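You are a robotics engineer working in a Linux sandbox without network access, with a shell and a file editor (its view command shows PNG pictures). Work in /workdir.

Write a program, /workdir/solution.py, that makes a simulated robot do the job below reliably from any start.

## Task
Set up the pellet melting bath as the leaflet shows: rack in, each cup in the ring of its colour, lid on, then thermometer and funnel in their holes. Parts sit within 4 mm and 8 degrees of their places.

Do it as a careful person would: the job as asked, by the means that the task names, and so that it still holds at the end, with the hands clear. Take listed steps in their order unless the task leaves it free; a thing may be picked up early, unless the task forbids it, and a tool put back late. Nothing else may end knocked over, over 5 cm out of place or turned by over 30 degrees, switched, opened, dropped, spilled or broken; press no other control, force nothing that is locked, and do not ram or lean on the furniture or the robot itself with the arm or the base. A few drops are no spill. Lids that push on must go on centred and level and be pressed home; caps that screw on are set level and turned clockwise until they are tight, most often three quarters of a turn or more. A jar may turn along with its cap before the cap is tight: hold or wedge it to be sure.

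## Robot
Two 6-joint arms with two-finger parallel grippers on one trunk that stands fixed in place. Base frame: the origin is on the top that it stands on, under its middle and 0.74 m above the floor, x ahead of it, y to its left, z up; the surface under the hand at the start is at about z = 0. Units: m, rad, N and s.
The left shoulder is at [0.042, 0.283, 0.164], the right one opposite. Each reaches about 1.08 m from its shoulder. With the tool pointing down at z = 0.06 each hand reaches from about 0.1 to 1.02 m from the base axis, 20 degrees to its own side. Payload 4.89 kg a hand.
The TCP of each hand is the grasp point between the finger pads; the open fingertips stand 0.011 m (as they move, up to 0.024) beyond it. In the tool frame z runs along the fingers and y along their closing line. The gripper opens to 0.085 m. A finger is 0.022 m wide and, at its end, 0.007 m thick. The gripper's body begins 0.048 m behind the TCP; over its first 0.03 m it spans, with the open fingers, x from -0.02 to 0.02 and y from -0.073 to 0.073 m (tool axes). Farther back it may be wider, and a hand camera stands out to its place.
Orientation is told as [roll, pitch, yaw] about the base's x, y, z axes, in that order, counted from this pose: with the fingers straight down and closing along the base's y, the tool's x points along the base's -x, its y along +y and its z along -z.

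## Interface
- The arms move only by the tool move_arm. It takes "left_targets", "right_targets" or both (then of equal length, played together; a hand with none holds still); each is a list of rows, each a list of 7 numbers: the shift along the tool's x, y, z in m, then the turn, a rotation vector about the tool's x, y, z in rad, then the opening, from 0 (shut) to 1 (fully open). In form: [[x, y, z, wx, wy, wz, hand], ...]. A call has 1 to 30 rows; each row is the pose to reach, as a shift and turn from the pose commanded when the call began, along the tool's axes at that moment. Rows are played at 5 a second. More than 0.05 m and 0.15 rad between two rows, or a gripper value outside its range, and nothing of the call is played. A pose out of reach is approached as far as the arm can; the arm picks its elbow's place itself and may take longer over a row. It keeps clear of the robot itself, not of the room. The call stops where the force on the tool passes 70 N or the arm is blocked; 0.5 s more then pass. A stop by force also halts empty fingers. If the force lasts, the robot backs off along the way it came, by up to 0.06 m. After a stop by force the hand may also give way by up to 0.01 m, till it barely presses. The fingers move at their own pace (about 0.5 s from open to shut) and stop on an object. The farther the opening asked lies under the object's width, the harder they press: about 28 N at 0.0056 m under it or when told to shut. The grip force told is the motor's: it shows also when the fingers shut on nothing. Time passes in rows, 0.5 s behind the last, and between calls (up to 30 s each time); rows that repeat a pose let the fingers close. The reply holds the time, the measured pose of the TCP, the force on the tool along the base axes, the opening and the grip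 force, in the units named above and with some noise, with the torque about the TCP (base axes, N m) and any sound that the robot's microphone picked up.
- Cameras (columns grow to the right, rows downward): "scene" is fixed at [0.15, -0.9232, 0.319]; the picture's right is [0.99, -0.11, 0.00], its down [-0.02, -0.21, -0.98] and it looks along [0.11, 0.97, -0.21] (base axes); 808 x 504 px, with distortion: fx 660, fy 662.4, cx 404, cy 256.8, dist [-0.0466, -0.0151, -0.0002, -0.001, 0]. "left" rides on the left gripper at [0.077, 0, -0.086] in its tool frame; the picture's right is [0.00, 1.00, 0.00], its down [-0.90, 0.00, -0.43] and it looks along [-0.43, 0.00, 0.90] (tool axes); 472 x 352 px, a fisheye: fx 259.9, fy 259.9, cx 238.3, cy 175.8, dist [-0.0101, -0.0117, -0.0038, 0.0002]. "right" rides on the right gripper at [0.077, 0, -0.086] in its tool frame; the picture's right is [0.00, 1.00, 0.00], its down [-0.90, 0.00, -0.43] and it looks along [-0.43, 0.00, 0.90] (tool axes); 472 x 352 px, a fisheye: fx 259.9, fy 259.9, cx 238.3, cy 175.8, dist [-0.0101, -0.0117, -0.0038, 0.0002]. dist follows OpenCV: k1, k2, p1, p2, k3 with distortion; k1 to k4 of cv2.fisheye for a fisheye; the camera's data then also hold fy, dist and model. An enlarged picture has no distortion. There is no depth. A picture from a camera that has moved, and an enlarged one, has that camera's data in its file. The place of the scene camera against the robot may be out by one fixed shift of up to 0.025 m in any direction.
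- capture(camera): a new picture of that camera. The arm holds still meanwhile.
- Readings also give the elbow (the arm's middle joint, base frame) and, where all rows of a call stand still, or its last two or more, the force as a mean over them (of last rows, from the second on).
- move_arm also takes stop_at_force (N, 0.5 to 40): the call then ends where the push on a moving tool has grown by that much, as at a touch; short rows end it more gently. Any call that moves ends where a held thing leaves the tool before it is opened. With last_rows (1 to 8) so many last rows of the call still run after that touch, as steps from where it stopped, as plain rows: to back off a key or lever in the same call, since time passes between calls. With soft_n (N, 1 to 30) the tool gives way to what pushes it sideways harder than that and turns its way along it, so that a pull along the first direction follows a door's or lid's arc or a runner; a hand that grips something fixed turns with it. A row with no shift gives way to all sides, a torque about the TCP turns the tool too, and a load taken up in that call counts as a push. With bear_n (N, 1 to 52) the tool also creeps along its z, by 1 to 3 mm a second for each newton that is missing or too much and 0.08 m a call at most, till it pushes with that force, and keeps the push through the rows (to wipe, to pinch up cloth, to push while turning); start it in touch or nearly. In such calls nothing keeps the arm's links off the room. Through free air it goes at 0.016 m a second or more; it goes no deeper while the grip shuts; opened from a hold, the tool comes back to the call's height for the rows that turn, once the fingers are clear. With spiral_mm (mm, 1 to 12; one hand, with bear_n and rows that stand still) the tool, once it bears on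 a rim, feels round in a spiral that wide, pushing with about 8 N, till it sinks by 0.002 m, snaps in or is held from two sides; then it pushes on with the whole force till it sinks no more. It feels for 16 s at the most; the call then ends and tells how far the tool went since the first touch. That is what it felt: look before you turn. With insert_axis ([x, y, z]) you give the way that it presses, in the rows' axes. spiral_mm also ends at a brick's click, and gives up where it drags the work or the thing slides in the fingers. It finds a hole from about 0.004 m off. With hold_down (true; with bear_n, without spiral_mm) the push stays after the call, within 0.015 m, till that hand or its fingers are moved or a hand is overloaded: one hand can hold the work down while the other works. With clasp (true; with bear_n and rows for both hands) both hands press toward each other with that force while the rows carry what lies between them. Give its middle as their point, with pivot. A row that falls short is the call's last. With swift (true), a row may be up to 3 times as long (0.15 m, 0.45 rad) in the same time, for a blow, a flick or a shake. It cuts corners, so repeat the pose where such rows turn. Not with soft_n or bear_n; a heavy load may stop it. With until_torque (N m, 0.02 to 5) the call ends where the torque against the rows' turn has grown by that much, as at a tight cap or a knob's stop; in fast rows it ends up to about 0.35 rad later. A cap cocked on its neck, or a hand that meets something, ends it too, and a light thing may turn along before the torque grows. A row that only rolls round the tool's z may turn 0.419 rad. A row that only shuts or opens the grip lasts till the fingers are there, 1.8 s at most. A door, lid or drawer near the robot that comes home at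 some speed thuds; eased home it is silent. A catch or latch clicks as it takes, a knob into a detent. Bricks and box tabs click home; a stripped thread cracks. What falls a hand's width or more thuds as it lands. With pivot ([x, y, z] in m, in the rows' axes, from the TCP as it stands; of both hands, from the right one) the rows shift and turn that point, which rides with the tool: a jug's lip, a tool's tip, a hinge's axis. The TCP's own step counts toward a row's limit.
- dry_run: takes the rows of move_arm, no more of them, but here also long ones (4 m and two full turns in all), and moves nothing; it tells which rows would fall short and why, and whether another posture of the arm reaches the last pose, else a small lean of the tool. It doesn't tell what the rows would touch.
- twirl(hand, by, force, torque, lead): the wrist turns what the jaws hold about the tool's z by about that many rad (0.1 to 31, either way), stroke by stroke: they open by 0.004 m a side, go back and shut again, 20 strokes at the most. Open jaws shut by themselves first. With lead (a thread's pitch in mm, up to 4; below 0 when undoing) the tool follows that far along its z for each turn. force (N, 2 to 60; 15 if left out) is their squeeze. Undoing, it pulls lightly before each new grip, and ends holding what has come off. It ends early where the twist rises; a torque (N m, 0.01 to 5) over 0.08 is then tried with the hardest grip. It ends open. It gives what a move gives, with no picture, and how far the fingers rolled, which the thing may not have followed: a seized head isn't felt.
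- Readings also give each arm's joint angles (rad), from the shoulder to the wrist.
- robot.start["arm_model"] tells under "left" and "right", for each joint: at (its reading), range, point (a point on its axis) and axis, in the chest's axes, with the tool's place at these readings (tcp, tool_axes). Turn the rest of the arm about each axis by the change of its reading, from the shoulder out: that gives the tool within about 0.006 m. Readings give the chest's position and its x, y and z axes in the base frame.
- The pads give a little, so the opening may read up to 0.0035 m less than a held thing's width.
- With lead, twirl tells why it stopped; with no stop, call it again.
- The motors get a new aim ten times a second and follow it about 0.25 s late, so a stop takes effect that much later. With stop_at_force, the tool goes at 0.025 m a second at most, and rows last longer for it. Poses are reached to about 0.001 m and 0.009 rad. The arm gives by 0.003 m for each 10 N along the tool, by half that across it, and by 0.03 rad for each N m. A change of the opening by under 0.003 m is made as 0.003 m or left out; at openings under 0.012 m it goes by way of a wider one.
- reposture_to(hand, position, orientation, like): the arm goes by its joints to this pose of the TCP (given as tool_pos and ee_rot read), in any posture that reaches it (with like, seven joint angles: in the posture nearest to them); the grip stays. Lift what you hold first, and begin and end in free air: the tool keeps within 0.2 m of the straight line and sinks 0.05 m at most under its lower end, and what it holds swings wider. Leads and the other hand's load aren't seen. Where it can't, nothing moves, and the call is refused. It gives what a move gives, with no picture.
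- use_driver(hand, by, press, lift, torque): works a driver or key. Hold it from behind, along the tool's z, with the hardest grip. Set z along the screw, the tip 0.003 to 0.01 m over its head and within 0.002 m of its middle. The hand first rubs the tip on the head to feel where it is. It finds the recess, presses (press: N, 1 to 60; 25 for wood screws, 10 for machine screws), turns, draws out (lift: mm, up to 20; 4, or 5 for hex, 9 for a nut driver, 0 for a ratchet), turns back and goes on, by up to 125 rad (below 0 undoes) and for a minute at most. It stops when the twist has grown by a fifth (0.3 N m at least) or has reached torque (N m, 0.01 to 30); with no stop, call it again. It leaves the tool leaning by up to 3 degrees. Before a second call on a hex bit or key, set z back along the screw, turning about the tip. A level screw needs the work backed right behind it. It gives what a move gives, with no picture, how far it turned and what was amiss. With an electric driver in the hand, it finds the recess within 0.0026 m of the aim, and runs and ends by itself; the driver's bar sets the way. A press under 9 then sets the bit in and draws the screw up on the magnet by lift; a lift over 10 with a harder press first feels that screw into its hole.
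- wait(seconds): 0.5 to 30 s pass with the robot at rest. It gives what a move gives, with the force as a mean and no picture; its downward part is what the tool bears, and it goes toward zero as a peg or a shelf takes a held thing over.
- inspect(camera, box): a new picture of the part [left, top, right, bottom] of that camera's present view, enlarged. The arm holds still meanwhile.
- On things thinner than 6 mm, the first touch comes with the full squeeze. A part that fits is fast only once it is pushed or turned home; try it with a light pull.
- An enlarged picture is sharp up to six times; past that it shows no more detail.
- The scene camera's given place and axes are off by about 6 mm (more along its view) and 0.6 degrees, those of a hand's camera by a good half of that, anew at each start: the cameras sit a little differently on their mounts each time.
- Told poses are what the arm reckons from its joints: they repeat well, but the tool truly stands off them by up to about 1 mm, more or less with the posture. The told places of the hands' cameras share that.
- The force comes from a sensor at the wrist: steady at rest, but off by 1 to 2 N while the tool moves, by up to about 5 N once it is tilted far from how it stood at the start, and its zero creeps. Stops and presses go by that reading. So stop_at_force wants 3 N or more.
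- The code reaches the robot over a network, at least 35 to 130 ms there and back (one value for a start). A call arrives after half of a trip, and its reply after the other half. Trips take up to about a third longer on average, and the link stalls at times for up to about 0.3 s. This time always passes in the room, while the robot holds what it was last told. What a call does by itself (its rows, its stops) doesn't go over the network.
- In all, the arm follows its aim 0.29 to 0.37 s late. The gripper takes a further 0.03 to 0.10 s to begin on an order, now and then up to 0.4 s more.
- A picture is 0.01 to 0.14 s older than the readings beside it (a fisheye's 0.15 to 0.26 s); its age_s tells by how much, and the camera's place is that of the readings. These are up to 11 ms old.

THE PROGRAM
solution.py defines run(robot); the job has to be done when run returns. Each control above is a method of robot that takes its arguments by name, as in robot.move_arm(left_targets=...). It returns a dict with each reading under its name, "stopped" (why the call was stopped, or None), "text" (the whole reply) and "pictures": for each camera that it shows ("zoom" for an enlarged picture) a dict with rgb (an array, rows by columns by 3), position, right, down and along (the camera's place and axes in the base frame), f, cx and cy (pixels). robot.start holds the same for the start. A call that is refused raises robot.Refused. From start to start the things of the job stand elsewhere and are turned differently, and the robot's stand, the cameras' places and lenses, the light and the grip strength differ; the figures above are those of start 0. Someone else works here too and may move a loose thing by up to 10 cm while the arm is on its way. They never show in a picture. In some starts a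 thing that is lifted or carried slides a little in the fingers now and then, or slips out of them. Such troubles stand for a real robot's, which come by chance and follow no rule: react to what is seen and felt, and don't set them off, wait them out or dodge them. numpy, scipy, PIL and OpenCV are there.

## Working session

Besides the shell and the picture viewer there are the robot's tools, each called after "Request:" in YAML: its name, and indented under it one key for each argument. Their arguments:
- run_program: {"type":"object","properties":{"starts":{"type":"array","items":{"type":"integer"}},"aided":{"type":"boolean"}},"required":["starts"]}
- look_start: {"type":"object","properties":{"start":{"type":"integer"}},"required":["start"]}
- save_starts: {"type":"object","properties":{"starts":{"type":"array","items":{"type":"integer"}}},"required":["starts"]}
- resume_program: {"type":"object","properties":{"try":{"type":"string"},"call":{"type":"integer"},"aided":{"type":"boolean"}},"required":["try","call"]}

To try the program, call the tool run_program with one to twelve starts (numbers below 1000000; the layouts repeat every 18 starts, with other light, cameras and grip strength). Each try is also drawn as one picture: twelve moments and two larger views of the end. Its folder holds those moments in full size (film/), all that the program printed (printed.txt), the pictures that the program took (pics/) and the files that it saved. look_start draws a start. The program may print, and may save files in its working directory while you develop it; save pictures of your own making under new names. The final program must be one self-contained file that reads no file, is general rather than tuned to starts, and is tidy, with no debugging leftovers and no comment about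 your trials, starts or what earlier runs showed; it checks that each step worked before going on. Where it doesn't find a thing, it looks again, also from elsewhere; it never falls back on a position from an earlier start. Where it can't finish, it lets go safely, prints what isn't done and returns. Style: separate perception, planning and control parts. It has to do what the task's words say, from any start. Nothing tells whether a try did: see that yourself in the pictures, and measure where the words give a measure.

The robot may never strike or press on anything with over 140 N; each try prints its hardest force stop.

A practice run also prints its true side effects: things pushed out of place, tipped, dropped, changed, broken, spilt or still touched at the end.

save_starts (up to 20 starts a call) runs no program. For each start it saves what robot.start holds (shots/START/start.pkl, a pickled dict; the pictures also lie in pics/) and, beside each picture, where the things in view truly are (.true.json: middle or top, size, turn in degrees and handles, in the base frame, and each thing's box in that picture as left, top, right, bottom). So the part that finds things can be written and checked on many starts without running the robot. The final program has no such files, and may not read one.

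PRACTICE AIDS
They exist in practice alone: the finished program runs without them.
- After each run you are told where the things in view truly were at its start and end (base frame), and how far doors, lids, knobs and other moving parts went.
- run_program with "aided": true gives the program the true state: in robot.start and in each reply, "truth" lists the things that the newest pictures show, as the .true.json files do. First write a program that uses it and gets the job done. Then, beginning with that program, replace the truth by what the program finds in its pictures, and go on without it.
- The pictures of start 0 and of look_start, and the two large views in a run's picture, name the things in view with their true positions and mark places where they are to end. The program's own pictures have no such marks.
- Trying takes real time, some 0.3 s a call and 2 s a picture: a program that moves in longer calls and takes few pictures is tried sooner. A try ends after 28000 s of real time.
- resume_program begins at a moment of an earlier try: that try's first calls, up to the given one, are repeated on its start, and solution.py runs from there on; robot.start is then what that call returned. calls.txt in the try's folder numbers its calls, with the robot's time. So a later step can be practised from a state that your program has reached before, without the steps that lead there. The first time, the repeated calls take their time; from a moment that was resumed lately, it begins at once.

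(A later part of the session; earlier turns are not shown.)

View /workdir/dev/m.png

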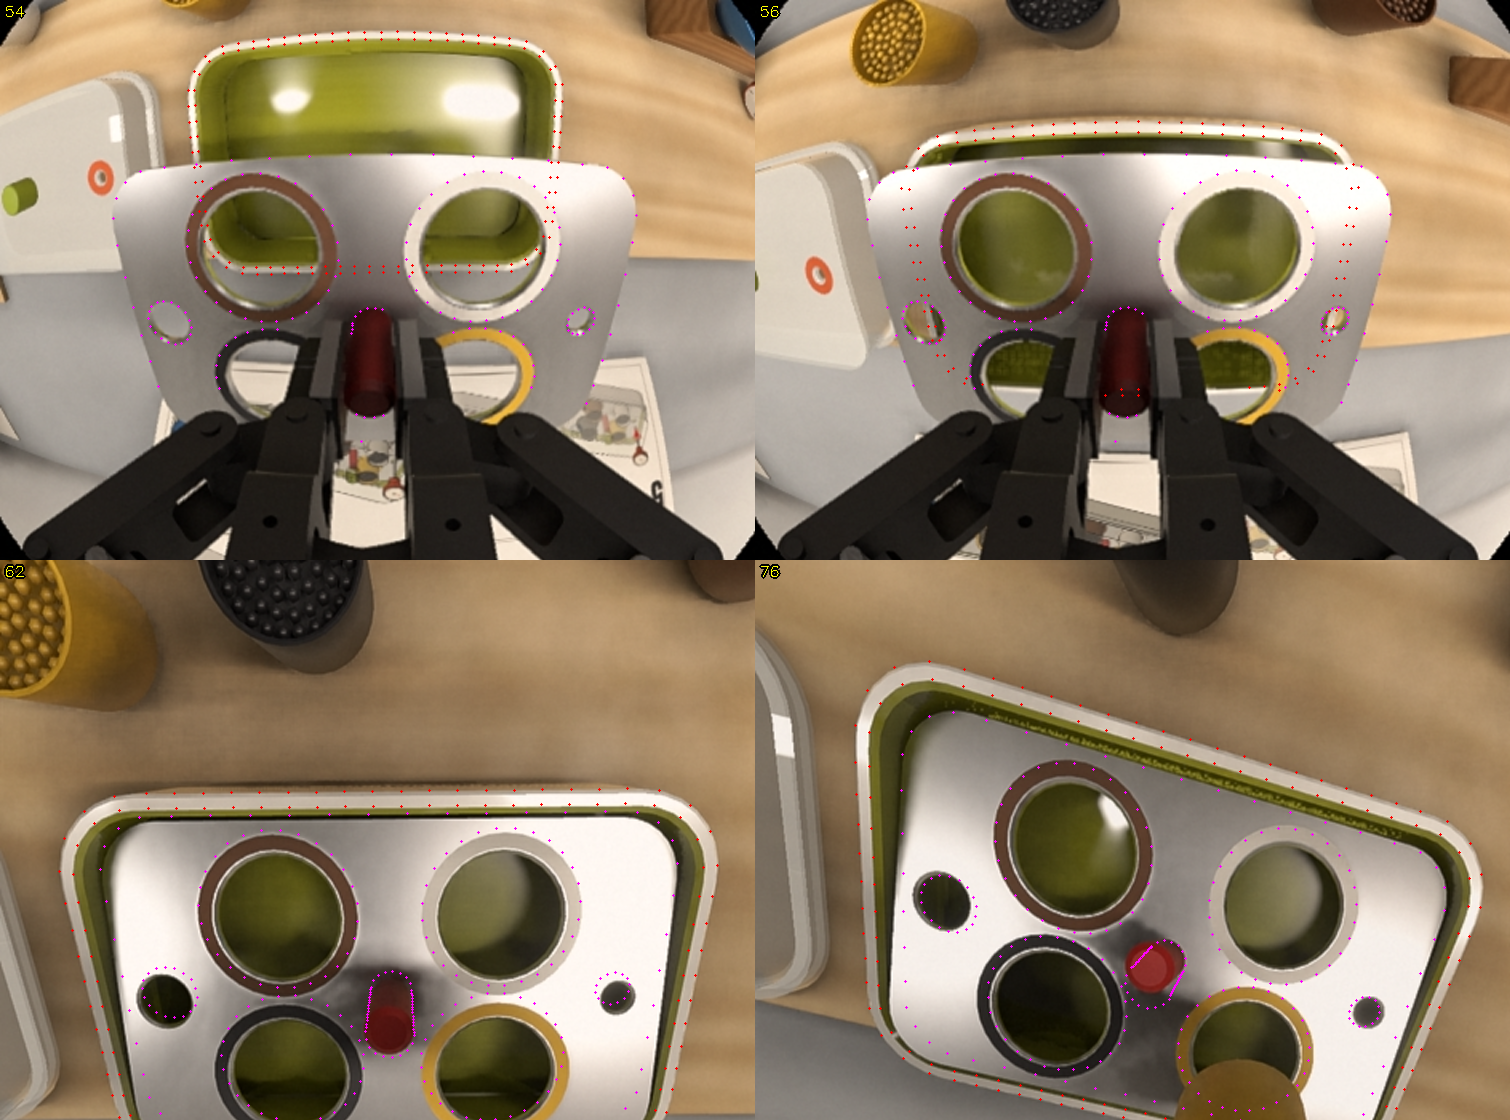

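```bash
cd /workdir; wc -l src/*.py dev/*.py; cat src/00_head.py src/10_outline.py src/12_things.py
```

```text
   118 src/00_head.py
   113 src/10_outline.py
   167 src/12_things.py
    25 src/13_seats.py
   126 src/14_robot.py
   302 src/20_view.py
   166 src/22_search.py
   188 src/24_scene.py
   261 src/30_plan.py
    91 src/40_control.py
   371 src/50_job.py
    47 dev/ba.py
    56 dev/base.py
    13 dev/crop.py
    86 dev/debug.py
    14 dev/held.py
    19 dev/kin0.py
    37 dev/lib.py
    29 dev/meas2.py
    20 dev/meas3.py
    34 dev/meas4.py
    17 dev/meas5.py
     6 dev/meas6.py
    20 dev/meas7.py
    37 dev/meas8.py
    61 dev/measure.py
    13 dev/mont.py
    10 dev/pk.py
    35 dev/plan_test.py
    24 dev/plan_why.py
    25 dev/score.py
     8 dev/show.py
     9 dev/sub.py
    29 dev/t1.py
    12 dev/t2.py
    12 dev/tab.py
  2601 total
"""Set up the pellet melting bath: rack, four cups, lid, thermometer, funnel.

The file has five parts:
  models      the shapes of the things and of the robot
  perception  finds things in the hand cameras' pictures by fitting their outlines
  planning    chooses grasps, viewpoints and paths that keep clear of everything
  control     moves the arms and carries out picks and placements
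  job         the order of the steps, with a check after each of them

Poses are 4 x 4 matrices in the base frame; lengths are in metres.
"""
from collections import namedtuple
from functools import cache
from itertools import combinations, product

import cv2
import numpy as np
from scipy import ndimage
from scipy.spatial.transform import Rotation

MM = 0.001
DEG = np.pi / 180
UP = np.array([0.0, 0.0, 1.0])
HANDS = ("left", "right")


def other_hand(hand):
    return HANDS[1 - HANDS.index(hand)]


def unit(v):
    v = np.asarray(v, float)
    return v / np.maximum(np.linalg.norm(v, axis=-1, keepdims=True), 1e-12)


def turn(vector):
    return Rotation.from_rotvec(vector).as_matrix()


def turn_vector(matrix):
    return Rotation.from_matrix(matrix).as_rotvec()


def pose_of(position=(0, 0, 0), axes=np.eye(3)):
    pose = np.eye(4)
    pose[:3, :3], pose[:3, 3] = axes, position
    return pose


def level_pose(position, yaw=0.0):
    return pose_of(position, turn(yaw * UP))


def inverse(pose):
    return pose_of(-pose[:3, :3].T @ pose[:3, 3], pose[:3, :3].T)


def apply(pose, points):
    return np.asarray(points, float) @ pose[:3, :3].T + pose[:3, 3]


def shifted(pose, shift):
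    return pose_of(pose[:3, 3] + shift, pose[:3, :3])


def turned(pose, vector, about):
    """The pose after a turn about a point."""
    rotation = turn(vector)
    return pose_of(about + rotation @ (pose[:3, 3] - about), rotation @ pose[:3, :3])


def blend(a, b, share):
    """The pose at a share of the way from a to b."""
    rotation = turn(share * turn_vector(a[:3, :3].T @ b[:3, :3]))
    return pose_of(a[:3, 3] + share * (b - a)[:3, 3], a[:3, :3] @ rotation)


def swing(a, b):
    """Rotation vector of the shortest turn from direction a to direction b."""
    axis = np.cross(a, b)
    if np.linalg.norm(axis) < 1e-9:
        axis = np.cross(a, (0.6, 0.64, 0.48))
    return unit(axis) * angle_between(a, b)


def angle_between(a, b):
    return float(np.arctan2(np.linalg.norm(np.cross(a, b)), np.dot(a, b)))


def heading(angle):
    return np.array([np.cos(angle), np.sin(angle), 0.0])


def yaw_of(pose):
    return float(np.arctan2(pose[1, 0], pose[0, 0]))


def tilt_of(pose):
    return angle_between(pose[:3, 2], UP)


def wrap(angle):
    return (angle + np.pi) % (2 * np.pi) - np.pi


def grid_of(*axes):
    return np.stack(np.meshgrid(*axes, indexing="ij"), -1)


def span(limit, step):
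    """From -limit to limit millimetres, in metres."""
    return np.arange(-limit, limit + step / 2, step) * MM


def tool_axes(roll, pitch, yaw):
    """The tool's axes for an orientation as the robot tells it."""
    return Rotation.from_euler("xyz", (roll, pitch, yaw)).as_matrix() @ np.diag([-1.0, 1.0, -1.0])


# ======================================================================================
# Models
# ======================================================================================

# Hue (degrees), saturation and brightness (the table has 1) of each paint, each as the
# four corners of a trapezoid.
ANY = (-999, -998, 998, 999)
PAINTS = {
    "green": ((48, 56, 85, 100), (0.22, 0.42, 2, 3), (0.10, 0.2, 9, 10)),
    "red": ((-25, -15, 6, 12), (0.25, 0.48, 2, 3), (0.15, 0.3, 9, 10)),
    "orange": ((0, 7, 20, 25), (0.35, 0.58, 2, 3), (0.35, 0.65, 9, 10)),
    "blue": ((190, 200, 225, 240), (0.30, 0.55, 2, 3), (0.08, 0.2, 9, 10)),
    "yellow": ((30, 36, 50, 57), (0.50, 0.70, 2, 3), (0.20, 0.4, 9, 10)),
    "brown": ((2, 11, 27, 34), (0.22, 0.42, 2, 3), (0.08, 0.16, 0.8, 1.15)),
    "wood": ((18, 25, 42, 50), (0.15, 0.28, 0.7, 0.85), (0.30, 0.55, 9, 10)),
    "black": (ANY, (-2, -1, 0.3, 0.55), (-2, -1, 0.42, 0.7)),
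    "white": (ANY, (-2, -1, 0.17, 0.32), (0.75, 1.25, 9, 10)),
    "pale": (ANY, (-2, -1, 0.33, 0.5), (0.45, 0.75, 9, 10)),
    "steel": (ANY, ANY, ANY),
    "plain": (ANY, ANY, ANY),
}
PAINT_INDEX = {name: i for i, name in enumerate(PAINTS)}
# How much it speaks against an edge that its paint goes on beyond it; greys are found all over the room.
EXCLUSIVE = np.array([{"black": 0.4, "white": 0.5, "pale": 0.1, "steel": 0.2, "plain": 0.2}.get(name, 0.8)
                      for name in PAINTS])

# Points on edges, each with the edge's direction, its outer side and the paint inside it.
Outline = namedtuple("Outline", "points along outward paint")


def outline_of(points, along, outward, paint):
    points = np.asarray(points, float)
    return Outline(points, np.broadcast_to(along, points.shape), np.broadcast_to(outward, points.shape),
                   np.full(len(points), PAINT_INDEX[paint]))


def joined(*outlines):
    return Outline(*(np.concatenate(field) for field in zip(*outlines)))


def subset(outline, keep):
    return Outline(*(field[keep] for field in outline))


def circle(centre, radius, paint, count=32, hole=False):
    angles = (np.arange(count) + 0.5) * 2 * np.pi / count
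    radial = np.stack([np.cos(angles), np.sin(angles), 0 * angles], 1)
    return outline_of(centre + radius * radial, np.cross(UP, radial), -radial if hole else radial, paint)


def line(a, b, outward, paint, step):
    a, b = np.array(a, float), np.array(b, float)
    count = max(2, round(np.linalg.norm(b - a) / step))
    shares = (np.arange(count)[:, None] + 0.5) / count
    return outline_of(a + shares * (b - a), unit(b - a), outward, paint)


def rounded_box(centre, half_x, half_y, corner, paint, step=8 * MM):
    pieces = []
    arc = circle((0, 0, 0), corner, paint, 16)
    x, y = half_x - corner, half_y - corner
    pieces.append(arc._replace(points=arc.points + np.sign(arc.points) * (x, y, 0)))
    for s in (-1, 1):
        pieces.append(line((-x, s * half_y, 0), (x, s * half_y, 0), (0, s, 0), paint, step))
        pieces.append(line((s * half_x, -y, 0), (s * half_x, y, 0), (s, 0, 0), paint, step))
    whole = joined(*pieces)
    return whole._replace(points=whole.points + centre)


class Lathe:
    """A solid of revolution about z, given as (radius, height, paint) from the bottom up.

    The paint is that of the face above the corner; None leaves that face's edges out.
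    """

    def __init__(self, *profile):
        self.corners = np.array([p[:2] for p in profile], float) * MM
        self.paints = [p[2] for p in profile]
        steps = np.diff(self.corners, axis=0)
        self.normals = unit(np.stack([steps[:, 1], -steps[:, 0]], 1))

    def silhouette(self, eye):
        """The outline of the solid as seen from eye."""
        pieces = []
        reach, side = max(np.hypot(*eye[:2]), 1e-9), np.arctan2(eye[1], eye[0])
        for i, (n_r, n_z) in enumerate(self.normals):
            (r0, z0), (r1, z1), paint = self.corners[i], self.corners[i + 1], self.paints[i]
            if paint is None:
                continue
            cosine = (r0 - n_z * (eye[2] - z0) / n_r) / reach if abs(n_r) > 0.1 else 2
            if abs(cosine) < 0.97 and abs(z1 - z0) > 2 * MM:
                for s in (-1, 1):
                    out = heading(side + s * np.arccos(cosine))
                    pieces.append(line(r0 * out + z0 * UP, r1 * out + z1 * UP, n_r * out + n_z * UP,
                                       paint, 2.5 * MM))
            m_r, m_z = self.normals[i - 1]
            if i > 0 and m_r * n_z - m_z * n_r > 0:
                ring = circle((0, 0, z0), r0, paint, int(np.clip(r0 / 0.4 / MM, 16, 48)))
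                ahead, above = ring.outward @ eye - r0, eye[2] - z0
                edge = (m_r * ahead + m_z * above) * (n_r * ahead + n_z * above) < 0
                ring = ring._replace(outward=ring.outward * (m_r + n_r) + UP * (m_z + n_z))
                pieces.append(subset(ring, edge))
        whole = joined(*pieces)
        return subset(whole, ~self.blocks(whole.points + 0.7 * MM * unit(whole.outward), eye))

    def blocks(self, points, eye, start=-0.1):
        """Which of the sight lines through the points pass through the solid."""
        spans = np.arange(start, 0.1, 2.5 * MM)[:, None, None]
        samples = points + spans * unit(eye - points)
        radii = np.interp(samples[..., 2], self.corners[:, 1], self.corners[:, 0], 0, 0)
        return (np.hypot(samples[..., 0], samples[..., 1]) < radii).any(0)


# An upright prism with rounded corners, hollow if it has a wall.
Solid = namedtuple("Solid", "pose half corner wall")


def block(centre, half, corner=0, wall=0, axes=np.eye(3)):
    """A solid from measures in millimetres."""
    return Solid(pose_of(np.multiply(centre, MM), axes), np.multiply(half, MM), corner * MM, wall * MM)


def rod(radius, bottom, top, x=0, y=0):
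    return block((x, y, (bottom + top) / 2), (radius, radius, (top - bottom) / 2), radius)


def placed(solids, pose):
    return [solid._replace(pose=pose @ solid.pose) for solid in solids]


class Obstacles:
    """Solids, stacked so that many points can be measured against them at once."""

    def __init__(self, solids):
        self.poses, self.halves, self.corners, self.walls = (np.array(field, float) for field in zip(*solids))

    def distances(self, points, among=slice(None)):
        """Signed distances of the points, one row for each solid."""
        poses, corner, wall = self.poses[among], self.corners[among, None], self.walls[among, None]
        local = np.abs((points - poses[:, None, :3, 3]) @ poses[:, :3, :3]) - self.halves[among, None]
        x, y, z = local[..., 0] + corner, local[..., 1] + corner, local[..., 2]
        side = np.hypot(np.maximum(x, 0), np.maximum(y, 0)) + np.minimum(np.maximum(x, y), 0) - corner
        side = np.where(wall > 0, np.abs(side + wall / 2) - wall / 2, side)
        return np.hypot(np.maximum(side, 0), np.maximum(z, 0)) + np.minimum(np.maximum(side, z), 0)

    def clearances(self, points, limit=0.05):
        """How far each point is from the nearest solid, up to a limit."""
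        points = np.atleast_2d(points)
        centre = (points.min(0) + points.max(0)) / 2
        near = self.distances(centre)[:, 0] < np.linalg.norm(points - centre, axis=1).max() + limit
        return self.distances(points, near).min(0, initial=limit)

    def hide(self, points, eye):
        """Which of the points are hidden from the eye."""
        hidden = np.zeros(len(points), bool)
        centre = points.mean(0)
        shares = np.linspace(0, 1, 20)[:, None]
        spreads = np.linalg.norm(points - centre, axis=1).max() * (1 - shares[:, 0]) + 15 * MM
        near = (self.distances(centre + shares * (eye - centre)) < spreads).any(1)
        if not near.any():
            return hidden
        lengths, gone = np.linalg.norm(eye - points, axis=1), np.full(len(points), 3 * MM)
        for least in np.linspace(1.5, 5, 24) * MM:
            going = ~hidden & (gone < lengths)
            if going.any():
                along = points[going] + (gone / lengths)[going, None] * (eye - points[going])
                gaps = self.distances(along, near).min(0, initial=1.0)
                hidden[going] = gaps < -0.3 * MM
                gone[going] += np.maximum(gaps, least)
        return hidden


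def skin_of(solids):
    """Points on the surfaces of solids."""
    points = []
    for solid in solids:
        x, y, z = solid.half
        rim = (circle((0, 0, 0), x, "plain", 16) if solid.corner >= max(x, y)
               else rounded_box((0, 0, 0), x, y, solid.corner, "plain", 20 * MM)).points
        points += [apply(solid.pose, rim + height * UP) for height in np.linspace(-z, z, 2 + int(z / 8 / MM))]
    return np.vstack(points)


class Model:
    """A thing's shape in its own frame: z up from its foot, x along its length.

    mark is the patch of paint that it is looked for by: paint, height of its middle, radius.
    A round thing is the same at every turn about z; a filled one shows pellets at its top.
    """

    def __init__(self, solids, edges=(), lathe=None, mark=None, round_=False, filled=False):
        self.solids, self.edges, self.lathe, self.round, self.filled = solids, edges, lathe, round_, filled
        self.body, self.skin = Obstacles(solids), skin_of(solids)
        self.paint, height, radius = mark or ("plain", 0, 0)
        self.mark, self.mark_radius = height * MM * UP, radius * MM

    def outline(self, eye):
        """Its edges as seen from eye. The fixed ones lie on faces that look up."""
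        facing = [edge for edge in self.edges if not self.round or unit(eye - edge.points[0])[2] > 0.3]
        return joined(*facing, *([self.lathe.silhouette(eye)] if self.lathe else []))


def at(x=0, y=0, z=0):
    return np.array([x, y, z]) * MM


TABLE = block((500, 0, -50), (900, 1500, 50))
WALL = block((800, 0, 500), (50, 1500, 500))
BOARD_TOP = 9 * MM
BOARD = Model(
    [block((0, -36, -4.5), (360, 110, 4.5)), block((-252.5, -108, 35), (66.5, 16, 35), 5)],
    [rounded_box(at(0, -36), 360 * MM, 110 * MM, 1 * MM, "wood", 20 * MM),
     rounded_box(at(-252.5, -108, 70), 66.4 * MM, 16 * MM, 5 * MM, "plain")])
# Beyond the board's right end stand another kit and its leaflet.
NEIGHBOURS = [block((700, 0, 20), (300, 170, 35)), block((720, 250, 130), (300, 140, 140))]

BATH = Model(
    [block((0, 0, 24), (98, 64, 24), 26, 4), block((0, 0, 3.5), (98, 64, 3.5), 26)],
    [rounded_box(at(z=48), 93.9 * MM, 59.9 * MM, 22.2 * MM, "green"),
     rounded_box(at(z=48), 97.85 * MM, 63.85 * MM, 26.2 * MM, "white")],
    mark=("green", 30, 55))

LEAFLET = Model(
    [block((0, -19, 132), (210, 153, 3), axes=turn((60.3 * DEG, 0, 0))), block((0, 60, 100), (210, 38, 100))],
    [line(at(-210, -96, 1), at(210, -96, 1), (0, -1, -1), "white", 8 * MM)]
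    + [line(at(s * 210, -96, 1), at(s * 210, 55, 265), (s, 0, 0), "white", 12 * MM) for s in (-1, 1)])

# The thermometer's end is at -x, the funnel's at +x, as the leaflet shows them from left to right.
RINGS = {"yellow": at(-36, 27), "black": at(36, 27), "white": at(-36, -27), "brown": at(36, -27)}
RING_PAINTS = {"yellow": "wood", "black": "plain", "white": "plain", "brown": "plain"}
RACK_PLATE = 29.5 * MM
RACK = Model(
    [block((0, 0, 28), (91, 57, 1.5), 19), rod(7, 29, 68)]
    + [rod(3, 0, 27, x, y) for x, y in product((-78, 78), (-44, 44))],
    [circle(RINGS[colour] + RACK_PLATE * UP, 25.65 * MM, paint, 28) for colour, paint in RING_PAINTS.items()]
    + [circle(at(-76, 0, 29.5), 5.75 * MM, "plain", 14), circle(at(76, 0, 29.5), 9.25 * MM, "plain", 18),
       rounded_box(at(z=29.5), 91 * MM, 56.9 * MM, 19.2 * MM, "plain", 12 * MM)],
    Lathe((0, 29.5, None), (7, 29.5, "red"), (7, 66.5, "red"), (5.5, 68, "red"), (0, 68, None)),
    mark=("red", 54, 9))

LID_TOP = 43.5 * MM
HOLES = {"thermometer": at(-76, 0, 43.5), "funnel": at(76, 0, 43.5)}
LID = Model(
    [block((0, 0, 26), (98, 64, 17.5), 26), block((0, 0, 5), (103, 69, 5), 31), rod(11, 43, 65)],
    [circle(HOLES["thermometer"], 11.2 * MM, "orange"), circle(HOLES["thermometer"], 5.3 * MM, "orange", 16, True),
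     circle(HOLES["funnel"], 14.8 * MM, "blue"), circle(HOLES["funnel"], 8.9 * MM, "blue", 16, True),
     rounded_box(at(z=43.5), 97 * MM, 63 * MM, 25.4 * MM, "white", 12 * MM)],
    Lathe((0, 43.5, None), (11, 43.5, "green"), (11, 64, "green"), (10, 65, "green"), (0, 65, None)),
    mark=("green", 58, 12))

STEM_WIDTH = 4.25 * MM
THERMOMETER = Model(
    [rod(2.2, 0, 66), rod(8, 66, 86), rod(19, 86, 97)],
    [circle(at(z=97), 17.3 * MM, "white", 40), circle(at(z=97.5), 1.8 * MM, "plain", 10)],
    lathe=Lathe((0, 0, None), (1.1, 0.6, "plain"), (2.1, 2.4, "plain"), (2.1, 4.3, "steel"), (2.1, 66, "orange"),
                (8, 66, "orange"), (8, 86, "orange"), (17, 86, "orange"), (19, 88, "orange"),
                (19, 95.5, "orange"), (17.5, 97, "orange"), (0, 97, None)),
    mark=("orange", 87, 15), round_=True)

FUNNEL = Model(
    [rod(6, 0, 58), rod(14, 58, 66), rod(21, 66, 75), rod(25, 75, 94)],
    [circle(at(z=94), 23.6 * MM, "plain", 28, hole=True)],
    lathe=Lathe((0, 0, "blue"), (5.2, 0, "blue"), (6.1, 3.5, "blue"), (6.1, 58, "blue"), (12, 58, "blue"),
                (12, 61, "blue"), (25, 80, "blue"), (25, 94, "blue"), (0, 94, None)),
    mark=("blue", 83, 23), round_=True)


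def cup_model(colour):
    paint = "pale" if colour == "white" else colour
    return Model([rod(19, 0, 60)], [circle(at(z=60), 17.6 * MM, "plain", 20, hole=True)],
                 lathe=Lathe((0, 0, paint), (16, 0, paint), (19, 4.5, paint), (19, 60, paint), (0, 60, None)),
                 mark=(colour, 32, 22), round_=True, filled=True)


CUPS = {f"{colour} cup": colour for colour in RINGS}
MODELS = {"bath": BATH, "board": BOARD, "leaflet": LEAFLET, "rack": RACK, "lid": LID,
          "thermometer": THERMOMETER, "funnel": FUNNEL, **{name: cup_model(c) for name, c in CUPS.items()}}
PARTS = ["rack", *CUPS, "lid", "thermometer", "funnel"]
```

```bash
cd /workdir; cat src/13_seats.py src/14_robot.py src/30_plan.py
```

```text
# Where each part belongs: what carries it, and its pose there.
BATH_FLOOR = 7 * MM
LID_FOOT = 41.5 * MM
SEATS = {"rack": ("bath", pose_of(BATH_FLOOR * UP)),
         **{name: ("rack", pose_of(RINGS[colour])) for name, colour in CUPS.items()},
         "lid": ("bath", pose_of(LID_FOOT * UP)),
         "thermometer": ("lid", pose_of(HOLES["thermometer"] - 66 * MM * UP)),
         "funnel": ("lid", pose_of(HOLES["funnel"] - 58 * MM * UP))}
# How far above its seat a part is when it begins to enter it.
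ENTRIES = {"rack": 41 * MM, "lid": 9 * MM, "thermometer": 66 * MM, "funnel": 58 * MM,
           **{name: 31 * MM for name in CUPS}}
# The holes of the holder on the board.
STORES = {"thermometer": pose_of(at(-300, -108, 4)), "funnel": pose_of(at(-205, -108, 12))}
# The tilt at which a round part lies on its side.
LYING = {"thermometer": 79.3 * DEG, "funnel": 76.2 * DEG, **{name: 90 * DEG for name in CUPS}}

# A place to grip a part, in millimetres: how high on its axis, how wide it is there, how far the
# fingertips may reach past it; and how much worse it is than the best one.
Grip = namedtuple("Grip", "height width past cost")
GRIPS = {"rack": [Grip(55, 14, 13, 0)], "lid": [Grip(56, 22, 8, 0)],
         "thermometer": [Grip(91.5, 38, 9, 0), Grip(91.5, 38, 5, 0.3), Grip(73, 16, 7, 0.4), Grip(73, 16, 3.5, 0.7),
                         Grip(52, 5, 5, 0.8), Grip(52, 5, 2.5, 1.1), Grip(38, 5, 2.5, 1.2), Grip(24, 5, 2.5, 1.4)],
         "funnel": [Grip(87, 50, 11, 0), Grip(42, 12, 7, 0.6), Grip(42, 12, 3.5, 0.9), Grip(22, 12, 3.5, 1.2)],
         **{name: [Grip(48, 38, 10, 0), Grip(30, 38, 9, 0.5)] for name in CUPS}}

FULL_OPENING = 0.085
CAMERA_IN_TOOL = pose_of((0.077, 0, -0.086), np.array([[0, 1, 0], [-0.902, 0, -0.432], [-0.432, 0, 0.902]]).T)


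def fingertip_depth(opening):
    """How far the fingertips stand beyond the TCP."""
    return np.sqrt(0.0575 ** 2 - (opening / 2 - 0.0057) ** 2) - 0.033


def lofted(near, far, step):
    """Points on a body between two rectangles, each given as (x0, x1, y0, y1, z) in millimetres."""
    near, far = np.array(near, float), np.array(far, float)
    sizes = near[1] - near[0], max(near[3] - near[2], far[3] - far[2]), abs(far[4] - near[4])
    shares = np.stack(np.meshgrid(*[np.linspace(0, 1, 2 + int(size / step)) for size in sizes]), -1).reshape(-1, 3)
    a, b, c = shares[(np.abs(shares - 0.5) > 0.499).any(1)].T
    x0, x1, y0, y1, z = (near + c[:, None] * (far - near)).T
    return np.stack([x0 + a * (x1 - x0), y0 + b * (y1 - y0), z], 1) * MM


def finger_pieces(opening):
    """The fingers, their links and the palm, as convex sets of points in the tool frame."""
    face, tip = opening / 2 / MM, fingertip_depth(opening) / MM
    finger = [
        lofted((-11, 11, face, face + 7.5, tip), (-11, 11, face, face + 13.5, tip - 7), 5),
        lofted((-11, 11, face, face + 13.5, tip - 7), (-11, 11, face, face + 14, tip - 38), 7),
        lofted((-14, 14, face + 1, face + 16, tip - 38), (-19.5, 19.5, face, face + 32, tip - 53), 10),
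        lofted((-19.5, 19.5, face, face + 32, tip - 53), (-19.5, 19.5, 5, 70, -88), 13)]
    palm = lofted((-20, 20, -22, 22, -48), (-30, 30, -42, 42, -95), 15)
    return finger + [piece * (1, -1, 1) for piece in finger] + [palm]


HAND_BODY = np.vstack([
    skin_of([rod(39, -145, -95)]),
    lofted((-57, -33, -17, 17, -80), (-57, -33, -17, 17, -126), 15),
    lofted((62, 92, -16, 16, -81), (66, 99, -16, 16, -121), 12),
    lofted((38, 66, -8, 8, -100), (38, 66, -8, 8, -128), 15)])


@cache
def hand_skin(opening):
    return np.vstack([HAND_BODY, *finger_pieces(opening)])


def capsule(a, b, radius):
    """A solid round the line from a to b that reaches radius past both."""
    length = np.linalg.norm(b - a)
    return Solid(pose_of((a + b) / 2, turn(swing(UP, unit(b - a)))),
                 np.array([radius, radius, length / 2 + radius]), radius, 0)


# The trunk between the arms: its foot, its bracket and the mast that leans back from it.
TRUNK = [rod(48, 0, 70), block((-10, 0, 85), (75, 30, 20)), capsule(at(10, 0, 100), at(-220, 0, 800), 30 * MM)]


class ArmModel:
    """Kinematics of one arm in its elbow-up posture. Joint vectors hold the six joints that move."""

    UPPER, FORE, OFFSET, WRIST, TOOL = 0.425, 0.392, 0.134, 0.100, 0.242

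    def __init__(self, model, chest):
        self.base = np.add(model["point"][0], chest)
        self.side = np.sign(model["axis"][0][2])
        self.limits = np.delete(model["range"], 2, 0) + (0.06, -0.06)

    def frames(self, q):
        """The normal of the arm's plane, elbow, forearm's end, wrist link's direction, tool pose."""
        out = heading(self.side * q[0])
        normal = np.array([-out[1], out[0], 0])
        upper, fore, link, ahead = (np.sin(a) * out + np.cos(a) * UP for a in (
            q[1], q[1] + q[2], q[1] + q[2] - q[3] + np.pi / 2, q[1] + q[2] - q[3] + np.pi))
        elbow = self.base + self.UPPER * upper
        end = elbow + self.FORE * fore
        z = np.sin(q[4]) * ahead + np.cos(q[4]) * self.side * normal
        x = -link * np.cos(q[5]) - self.side * np.cross(z, link) * np.sin(q[5])
        tcp = end + self.side * self.OFFSET * normal + self.WRIST * link + self.TOOL * z
        return self.side * normal, elbow, end, link, pose_of(tcp, np.stack([x, np.cross(z, x), z], 1))

    def tool(self, q):
        return self.frames(q)[-1]

    def solve(self, pose):
        """The joints for a tool pose, or None where it is out of reach or near a singular posture."""
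        x, z = pose[:3, 0], pose[:3, 2]
        wrist = pose[:3, 3] - self.TOOL * z - self.base
        distance = np.hypot(*wrist[:2])
        if distance < self.OFFSET + 0.035:
            return None
        bearing = np.arctan2(wrist[1], wrist[0]) - self.side * np.arcsin(self.OFFSET / distance)
        out = heading(bearing)
        normal = np.array([-out[1], out[0], 0])
        q5 = np.arccos(np.clip(self.side * z @ normal, -1, 1))
        link = unit(np.cross(z, normal))
        ahead, height = (wrist - self.WRIST * link) @ out, (wrist - self.WRIST * link)[2]
        cosine = (ahead ** 2 + height ** 2 - self.UPPER ** 2 - self.FORE ** 2) / (2 * self.UPPER * self.FORE)
        if abs(cosine) > 0.96 or np.sin(q5) < 0.35:
            return None
        q3 = np.arccos(cosine)
        q2 = np.arctan2(ahead, height) - np.arctan2(self.FORE * np.sin(q3), self.UPPER + self.FORE * cosine)
        q4 = q2 + q3 + wrap(np.pi / 2 - np.arctan2(link @ out, link[2]))
        q6 = np.arctan2(-self.side * x @ np.cross(z, link), -x @ link)
        q = np.array([self.side * bearing, q2, q3, q4, q5, q6])
        return q if np.all((q > self.limits[:, 0]) & (q < self.limits[:, 1])) else None

    @staticmethod
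    def strain(q):
        """How awkward a posture is: turned far across to the other side, or with the wrist wound up."""
        return 0.6 * max(0.0, q[0] - 0.7) + 0.6 * abs(np.cos(q[4])) ** 2 + 0.03 * q[5] ** 2

    def links(self, q):
        """The links as (end, end, radius), from the shoulder's housing to the wrist."""
        side, elbow, end, link, tool = self.frames(q)
        offset, z = self.OFFSET * side, tool[:3, 2]
        wrist = end + offset + self.WRIST * link
        return [(self.base, self.base + 0.15 * side, 0.062), (self.base + offset, elbow + offset, 0.052),
                (elbow + 0.15 * side, elbow, 0.062), (elbow, end, 0.042), (end - 0.02 * side, end + offset, 0.042),
                (end + offset - 0.02 * link, wrist, 0.042), (wrist - 0.02 * z, wrist + 0.07 * z, 0.042)]

    def stand(self):
        x, y = self.base[:2] / MM
        return [rod(77, 0, 50, x, y), rod(63, 0, 230, x, y)]

    def solids(self, q, with_hand=True):
        hand = [block((20, 0, -110), (80, 42, 35)), block((0, 0, -35), (22, 75, 58))] if with_hand else []
        return self.stand() + [capsule(*link) for link in self.links(q)] + placed(hand, self.tool(q))



# ======================================================================================
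# Planning
# ======================================================================================

class Setback(Exception):
    """A step didn't go as planned."""


TRAVEL_HEIGHT = 0.095
ALONG_AXIS = tool_axes(0, 0, 0)

# hold is the tool's pose in the part's frame; lean > 0 puts the part's foot on the camera's side.
Grasp = namedtuple("Grasp", "hold width lean cost")
# A tool pose at a part, with the poses straight behind and straight above it.
Reach = namedtuple("Reach", "tool behind above opening joints cost")
# The move of a part by one hand, into its place (final) or to a pose on the way there.
Transfer = namedtuple("Transfer", "name hand grasp pick place target final cost")


@cache
def grasps_of(name):
    """All grasps across a part's axis in which only the pads touch it, the best first."""
    grasps = []
    leans = np.arange(-135, 181, 15) if MODELS[name].round else np.arange(-45, 46, 15)
    for grip, lean in product(GRIPS[name], leans * DEG):
        axes, width = ALONG_AXIS @ turn((0, -lean, 0)), grip.width * MM
        hold = pose_of(grip.height * MM * UP - axes[:, 2] * (fingertip_depth(width) - grip.past * MM), axes)
        if MODELS[name].body.clearances(apply(hold, hand_skin(width + 3 * MM))).min() > 0:
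            grasps.append(Grasp(hold, width, lean, grip.cost + abs(lean) / 2))
    return sorted(grasps, key=lambda grasp: grasp.cost)


def spins(pose, step=15):
    """A pose turned about its own z, by steps that begin with its y level."""
    z = pose[:3, 2]
    y = unit(np.cross(UP, z)) if tilt_of(pose) > 12 * DEG else pose[:3, 1]
    first = pose_of(pose[:3, 3], np.stack([np.cross(y, z), y, z], 1))
    return [first @ level_pose((0, 0, 0), angle * DEG) for angle in range(0, 360, step)]


def suits_seating(name, grasp):
    """Does a grasp hold the part firmly, with its foot in the camera's view?"""
    return grasp.width == GRIPS[name][0].width * MM and -16 * DEG < grasp.lean < (62 if name in STORES else 46) * DEG


def straight(a, b, step=0.02):
    """The poses on the way from a to b."""
    vector = turn_vector(a[:3, :3].T @ b[:3, :3])
    count = int(max(np.linalg.norm((b - a)[:3, 3]) / step, np.linalg.norm(vector) / 0.1)) + 1
    return [blend(a, b, k / count) for k in range(1, count + 1)]


def aimed_at(target, yaw, pitch, distance):
    """The tool pose from which the camera sees a target above the fingers."""
    axes = tool_axes(0, pitch, yaw)
    sight = axes @ (-np.sin(17 * DEG), 0, np.cos(17 * DEG))
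    return pose_of(target - distance * sight - axes @ CAMERA_IN_TOOL[:3, 3], axes)


class Room:
    """The room that one arm has while the other one stands still."""

    def __init__(self, arm, solids):
        self.arm, self.obstacles = arm, Obstacles(solids)

    def at(self, tool, skin, joints=None):
        """The least clearance of the hand's points and the arm, less their margins; -1 if out of reach."""
        joints = self.arm.solve(tool) if joints is None else joints
        if joints is None:
            return -1.0
        points, links = apply(tool, skin), self.arm.links(joints)
        margins = 0.05 * np.maximum(0.02 - skin[:, 2], 0)
        hand = self.obstacles.clearances(points) - margins
        own = Obstacles(self.arm.stand() + [capsule(*link) for link in links[:4]]).clearances(points[::5]) - 12 * MM
        cores = np.vstack([np.linspace(a, b, 9) for a, b, _ in links])
        arm = self.obstacles.clearances(cores, 0.15) - np.repeat([link[2] for link in links], 9) - 12 * MM
        return min(hand.min(), own.min(), arm.min())

    def along(self, poses, skin, needed=-1.0):
        """The least room on a way; the count ends where there is less than needed."""
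        least, before = 1.0, None
        for pose in poses:
            joints = self.arm.solve(pose)
            if joints is None or before is not None and np.abs(joints - before).max() > 0.8:
                return -1.0
            least, before = min(least, self.at(pose, skin, joints)), joints
            if least < needed:
                break
        return least

    def reach(self, tool, width, lift, gaps):
        """How the hand comes to a tool pose and leaves it, with the widest gap at the pads that fits; or None."""
        joints = self.arm.solve(tool) if tool[2, 2] < -0.3 and abs(tool[2, 1]) < 0.6 else None
        if joints is None:
            return None
        back = np.clip((TRAVEL_HEIGHT + 0.02 - tool[2, 3]) / -tool[2, 2], 0.07, 0.13)
        behind, above = shifted(tool, -back * tool[:3, 2]), shifted(tool, lift * UP)
        shut = self.along([tool, blend(tool, above, 0.2), blend(tool, above, 0.6), above], hand_skin(width), 2 * MM)
        options = []
        for gap in gaps if shut > 2 * MM else ():
            opening = width + 2 * gap
            room = self.along([tool, blend(tool, behind, 0.2), blend(tool, behind, 0.5), behind],
                              hand_skin(opening), 2 * MM)
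            if room > 2 * MM:
                cost = (angle_between(-tool[:3, 2], UP) / 1.5 + 150 * max(0.0, 8 * MM - min(room, shut))
                        + 60 * (gaps[0] - gap) + self.arm.strain(joints) + 3 * max(0.0, self.arm.side * tool[1, 3] - 0.1))
                options.append(Reach(tool, behind, above, opening, joints, cost))
                if room > 8 * MM:
                    break
        return min(options, key=lambda option: option.cost, default=None)

    def route(self, start, end, skin):
        """Tool poses from start to end: up, across by the joints, and down, as low as is safe."""
        needed = min(15 * MM, self.at(start, skin) - 2 * MM, self.at(end, skin) - 2 * MM)
        options = []
        for rise in (0, 0.03, 0.06, 0.1, 0.15, 0.2, 0.26, 0.33):
            height = min(start[2, 3], end[2, 3]) + rise
            a, b = (shifted(pose, max(0.0, height - pose[2, 3]) * UP) for pose in (start, end))
            q_a, q_b = self.arm.solve(a), self.arm.solve(b)
            if q_a is None or q_b is None:
                continue
            count = int(np.abs(q_b - q_a).max() / 0.06) + 1
            across = [self.arm.tool(q) for q in np.linspace(q_a, q_b, count + 1)[1:]]
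            path = straight(start, a) + across + straight(b, end)
            options.append((self.along(path, skin, 0), path))
            if options[-1][0] > max(needed, 0):
                return path
        room, path = max(options, key=lambda option: option[0], default=(-1, None))
        return path if room > min(needed, 3 * MM) else None


class Planner:
    """Chooses hands, grasps, viewpoints and paths for the scene as it is believed to be."""

    def __init__(self, arms, scene):
        self.arms, self.scene = arms, scene
        self.parks = {hand: pose_of((0.41, -arm.side * 0.38, 0.42), ALONG_AXIS) for hand, arm in arms.items()}

    def room(self, hand, *without, other_joints=None):
        """The room of a hand; the other arm is parked unless its joints are given."""
        other = self.arms[other_hand(hand)]
        joints = other.solve(self.parks[other_hand(hand)]) if other_joints is None else other_joints
        return Room(self.arms[hand], self.scene.solids(*without) + other.solids(joints))

    def lift(self, name, pose):
        """How far a part is raised from a pose to travel."""
        lowest = apply(pose, MODELS[name].skin)[:, 2].min()
        return max(TRAVEL_HEIGHT + (0.012 if name in STORES else 0) - lowest, 0.055)

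    def reaches(self, room, name, pose, hold, width, picking):
        """The ways to a part at a pose, for each turn of the hold about the part's axis (None where there is none)."""
        gaps = (11 * MM, 6 * MM, 3.5 * MM) if picking else (6 * MM,)
        turns = spins(pose) if MODELS[name].round else [pose @ spin for spin in spins(np.eye(4))]
        return [room.reach(spun @ hold, width, self.lift(name, pose), gaps) for spun in turns]

    def transfer(self, name, target, final, picks):
        """The best way to bring a part to a target in one grasp, or None; picks caches the ways to take it."""
        rooms = {hand: self.room(hand, name) for hand in HANDS}
        best = None
        for grasp, hand in product(grasps_of(name), HANDS):
            if final and not suits_seating(name, grasp) or best and best.cost < 2 * grasp.cost + 0.4:
                continue
            key = hand, grasp.lean, grasp.cost
            if key not in picks:
                picks[key] = self.reaches(rooms[hand], name, self.scene.poses[name], grasp.hold, grasp.width, True)
            if not any(picks[key]):
                continue
            places = self.reaches(rooms[hand], name, target, grasp.hold, grasp.width, False)
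            for pick, place in (product if MODELS[name].round else zip)(picks[key], places):
                if pick and place:
                    cost = grasp.cost + pick.cost + place.cost + np.linalg.norm(pick.joints - place.joints) / 10
                    if final and not MODELS[name].round:
                        # The camera sees past a long part only from over its long side.
                        cost += 3 * abs(place.tool[:3, 0] @ target[:3, 0])
                    if best is None or cost < best.cost:
                        best = Transfer(name, hand, grasp, pick, place, target, final, cost)
        return best

    def stages(self, name):
        """Poses at free places from which a part can be brought on more easily."""
        standing, lying = [], []
        for place in self.scene.free_places(name):
            if name not in STORES:
                standing.append([self.scene.resting_pose(name, place, self.scene.poses["bath"][:3, :3])])
            if name in LYING:
                lying.append([self.scene.resting_pose(name, place, turn(LYING[name] * heading(angle * DEG)))
                              for angle in range(0, 360, 45)])
        return standing + lying

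    def ease(self, name, pose):
        """What it costs at least to take a lying part in a grasp that can stand it up; None if there is no way."""
        grasps = [grasp for grasp in grasps_of(name) if suits_seating(name, grasp) and grasp.lean > 40 * DEG][:1]
        reaches = [reach for hand in HANDS for grasp in grasps
                   for reach in self.reaches(self.room(hand, name), name, pose, grasp.hold, grasp.width, True) if reach]
        return min((reach.cost for reach in reaches), default=None)

    def next_transfer(self, name, goal):
        """Straight into the part's place if that is safe; else to a free place, to take it anew there."""
        picks = {}
        direct = None if goal is None else self.transfer(name, goal, True, picks)
        if direct and direct.cost < 3.2:
            return direct
        for targets in self.stages(name):
            eases = [(0 if is_level(target) else self.ease(name, target), target) for target in targets]
            eases = sorted((entry for entry in eases if entry[0] is not None), key=lambda entry: entry[0])
            options = [(ease, self.transfer(name, target, False, picks)) for ease, target in eases[:3]]
            options = [option._replace(cost=option.cost + 2 * ease) for ease, option in options if option]
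            if options:
                return min(options + ([direct] if direct else []),
                           key=lambda option: option.cost * (1.5 if option.final else 1))
        if direct is None:
            raise Setback(f"there is no safe way to move the {name}")
        return direct

    def picking(self, transfer, hold):
        """The planned way to take a part, adapted to where it is now known to be; None if it no longer fits."""
        name, width, pose = transfer.name, transfer.grasp.width, self.scene.poses[transfer.name]
        return self.room(transfer.hand, name).reach(pose @ hold, width, self.lift(name, pose),
                                                    [(transfer.pick.opening - width) / 2])

    def placing(self, transfer, target, held):
        """The way to the target for the part as it is really held, nearest to the planned one."""
        name, room = transfer.name, self.room(transfer.hand, transfer.name)
        turns = spins(target, 5) if MODELS[name].round else [target]
        tools = sorted((spun @ inverse(held) for spun in turns), key=lambda tool: np.abs(tool - transfer.place.tool).sum())
        for tool in tools:
            reach = room.reach(tool, transfer.grasp.width, self.lift(name, target), (5 * MM,))
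            if reach:
                return reach
        raise Setback(f"the {name} can't be put down as it is held")

    def clear_view(self, hand, target, yaw, pitch, distance):
        """A pose that aims the camera at a target, drawn back as far as is needed to keep clear."""
        room = self.room(hand)
        for more, lean in product((0, 0.04, 0.08, 0.12, 0.2), (1, 0)):
            tool = aimed_at(target, yaw, lean * pitch, distance + more)
            if room.at(tool, hand_skin(FULL_OPENING)) > 0.025:
                return tool
        return aimed_at(target, 0, 15 * DEG, 0.42)

    def viewpoints(self, name):
        """A hand, and poses from which its camera sees a part well from different sides."""
        model, pose = MODELS[name], self.scene.poses[name]
        centre, others = apply(pose, model.skin.mean(0)), self.scene.obstacles(name)
        for hand in sorted(HANDS, key=lambda hand: np.linalg.norm(self.arms[hand].base - centre)):
            room, options = self.room(hand), []
            for yaw, pitch, distance in product(range(-135, 181, 45), (-15, 10, 35), (0.27, 0.34)):
                tool = aimed_at(centre, yaw * DEG, pitch * DEG, distance)
                if room.at(tool, hand_skin(FULL_OPENING)) > 0.025:
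                    eye = apply(tool, CAMERA_IN_TOOL[:3, 3])
                    sight = unit(eye - centre)
                    merit = (0.3 * abs(sight @ pose[:3, 2]) - 2 * others.hide(apply(pose, model.skin), eye).mean()
                             - 2 * distance - room.arm.strain(room.arm.solve(tool)))
                    options.append((merit, sight, tool))
            pairs = [(a[0] + b[0] + 1.5 * min(angle_between(a[1], b[1]), 50 * DEG), a[2], b[2])
                     for a, b in combinations(options, 2)]
            if pairs:
                return hand, max(pairs, key=lambda pair: pair[0])[1:]
        raise Setback(f"there is no room to look at the {name}")
```

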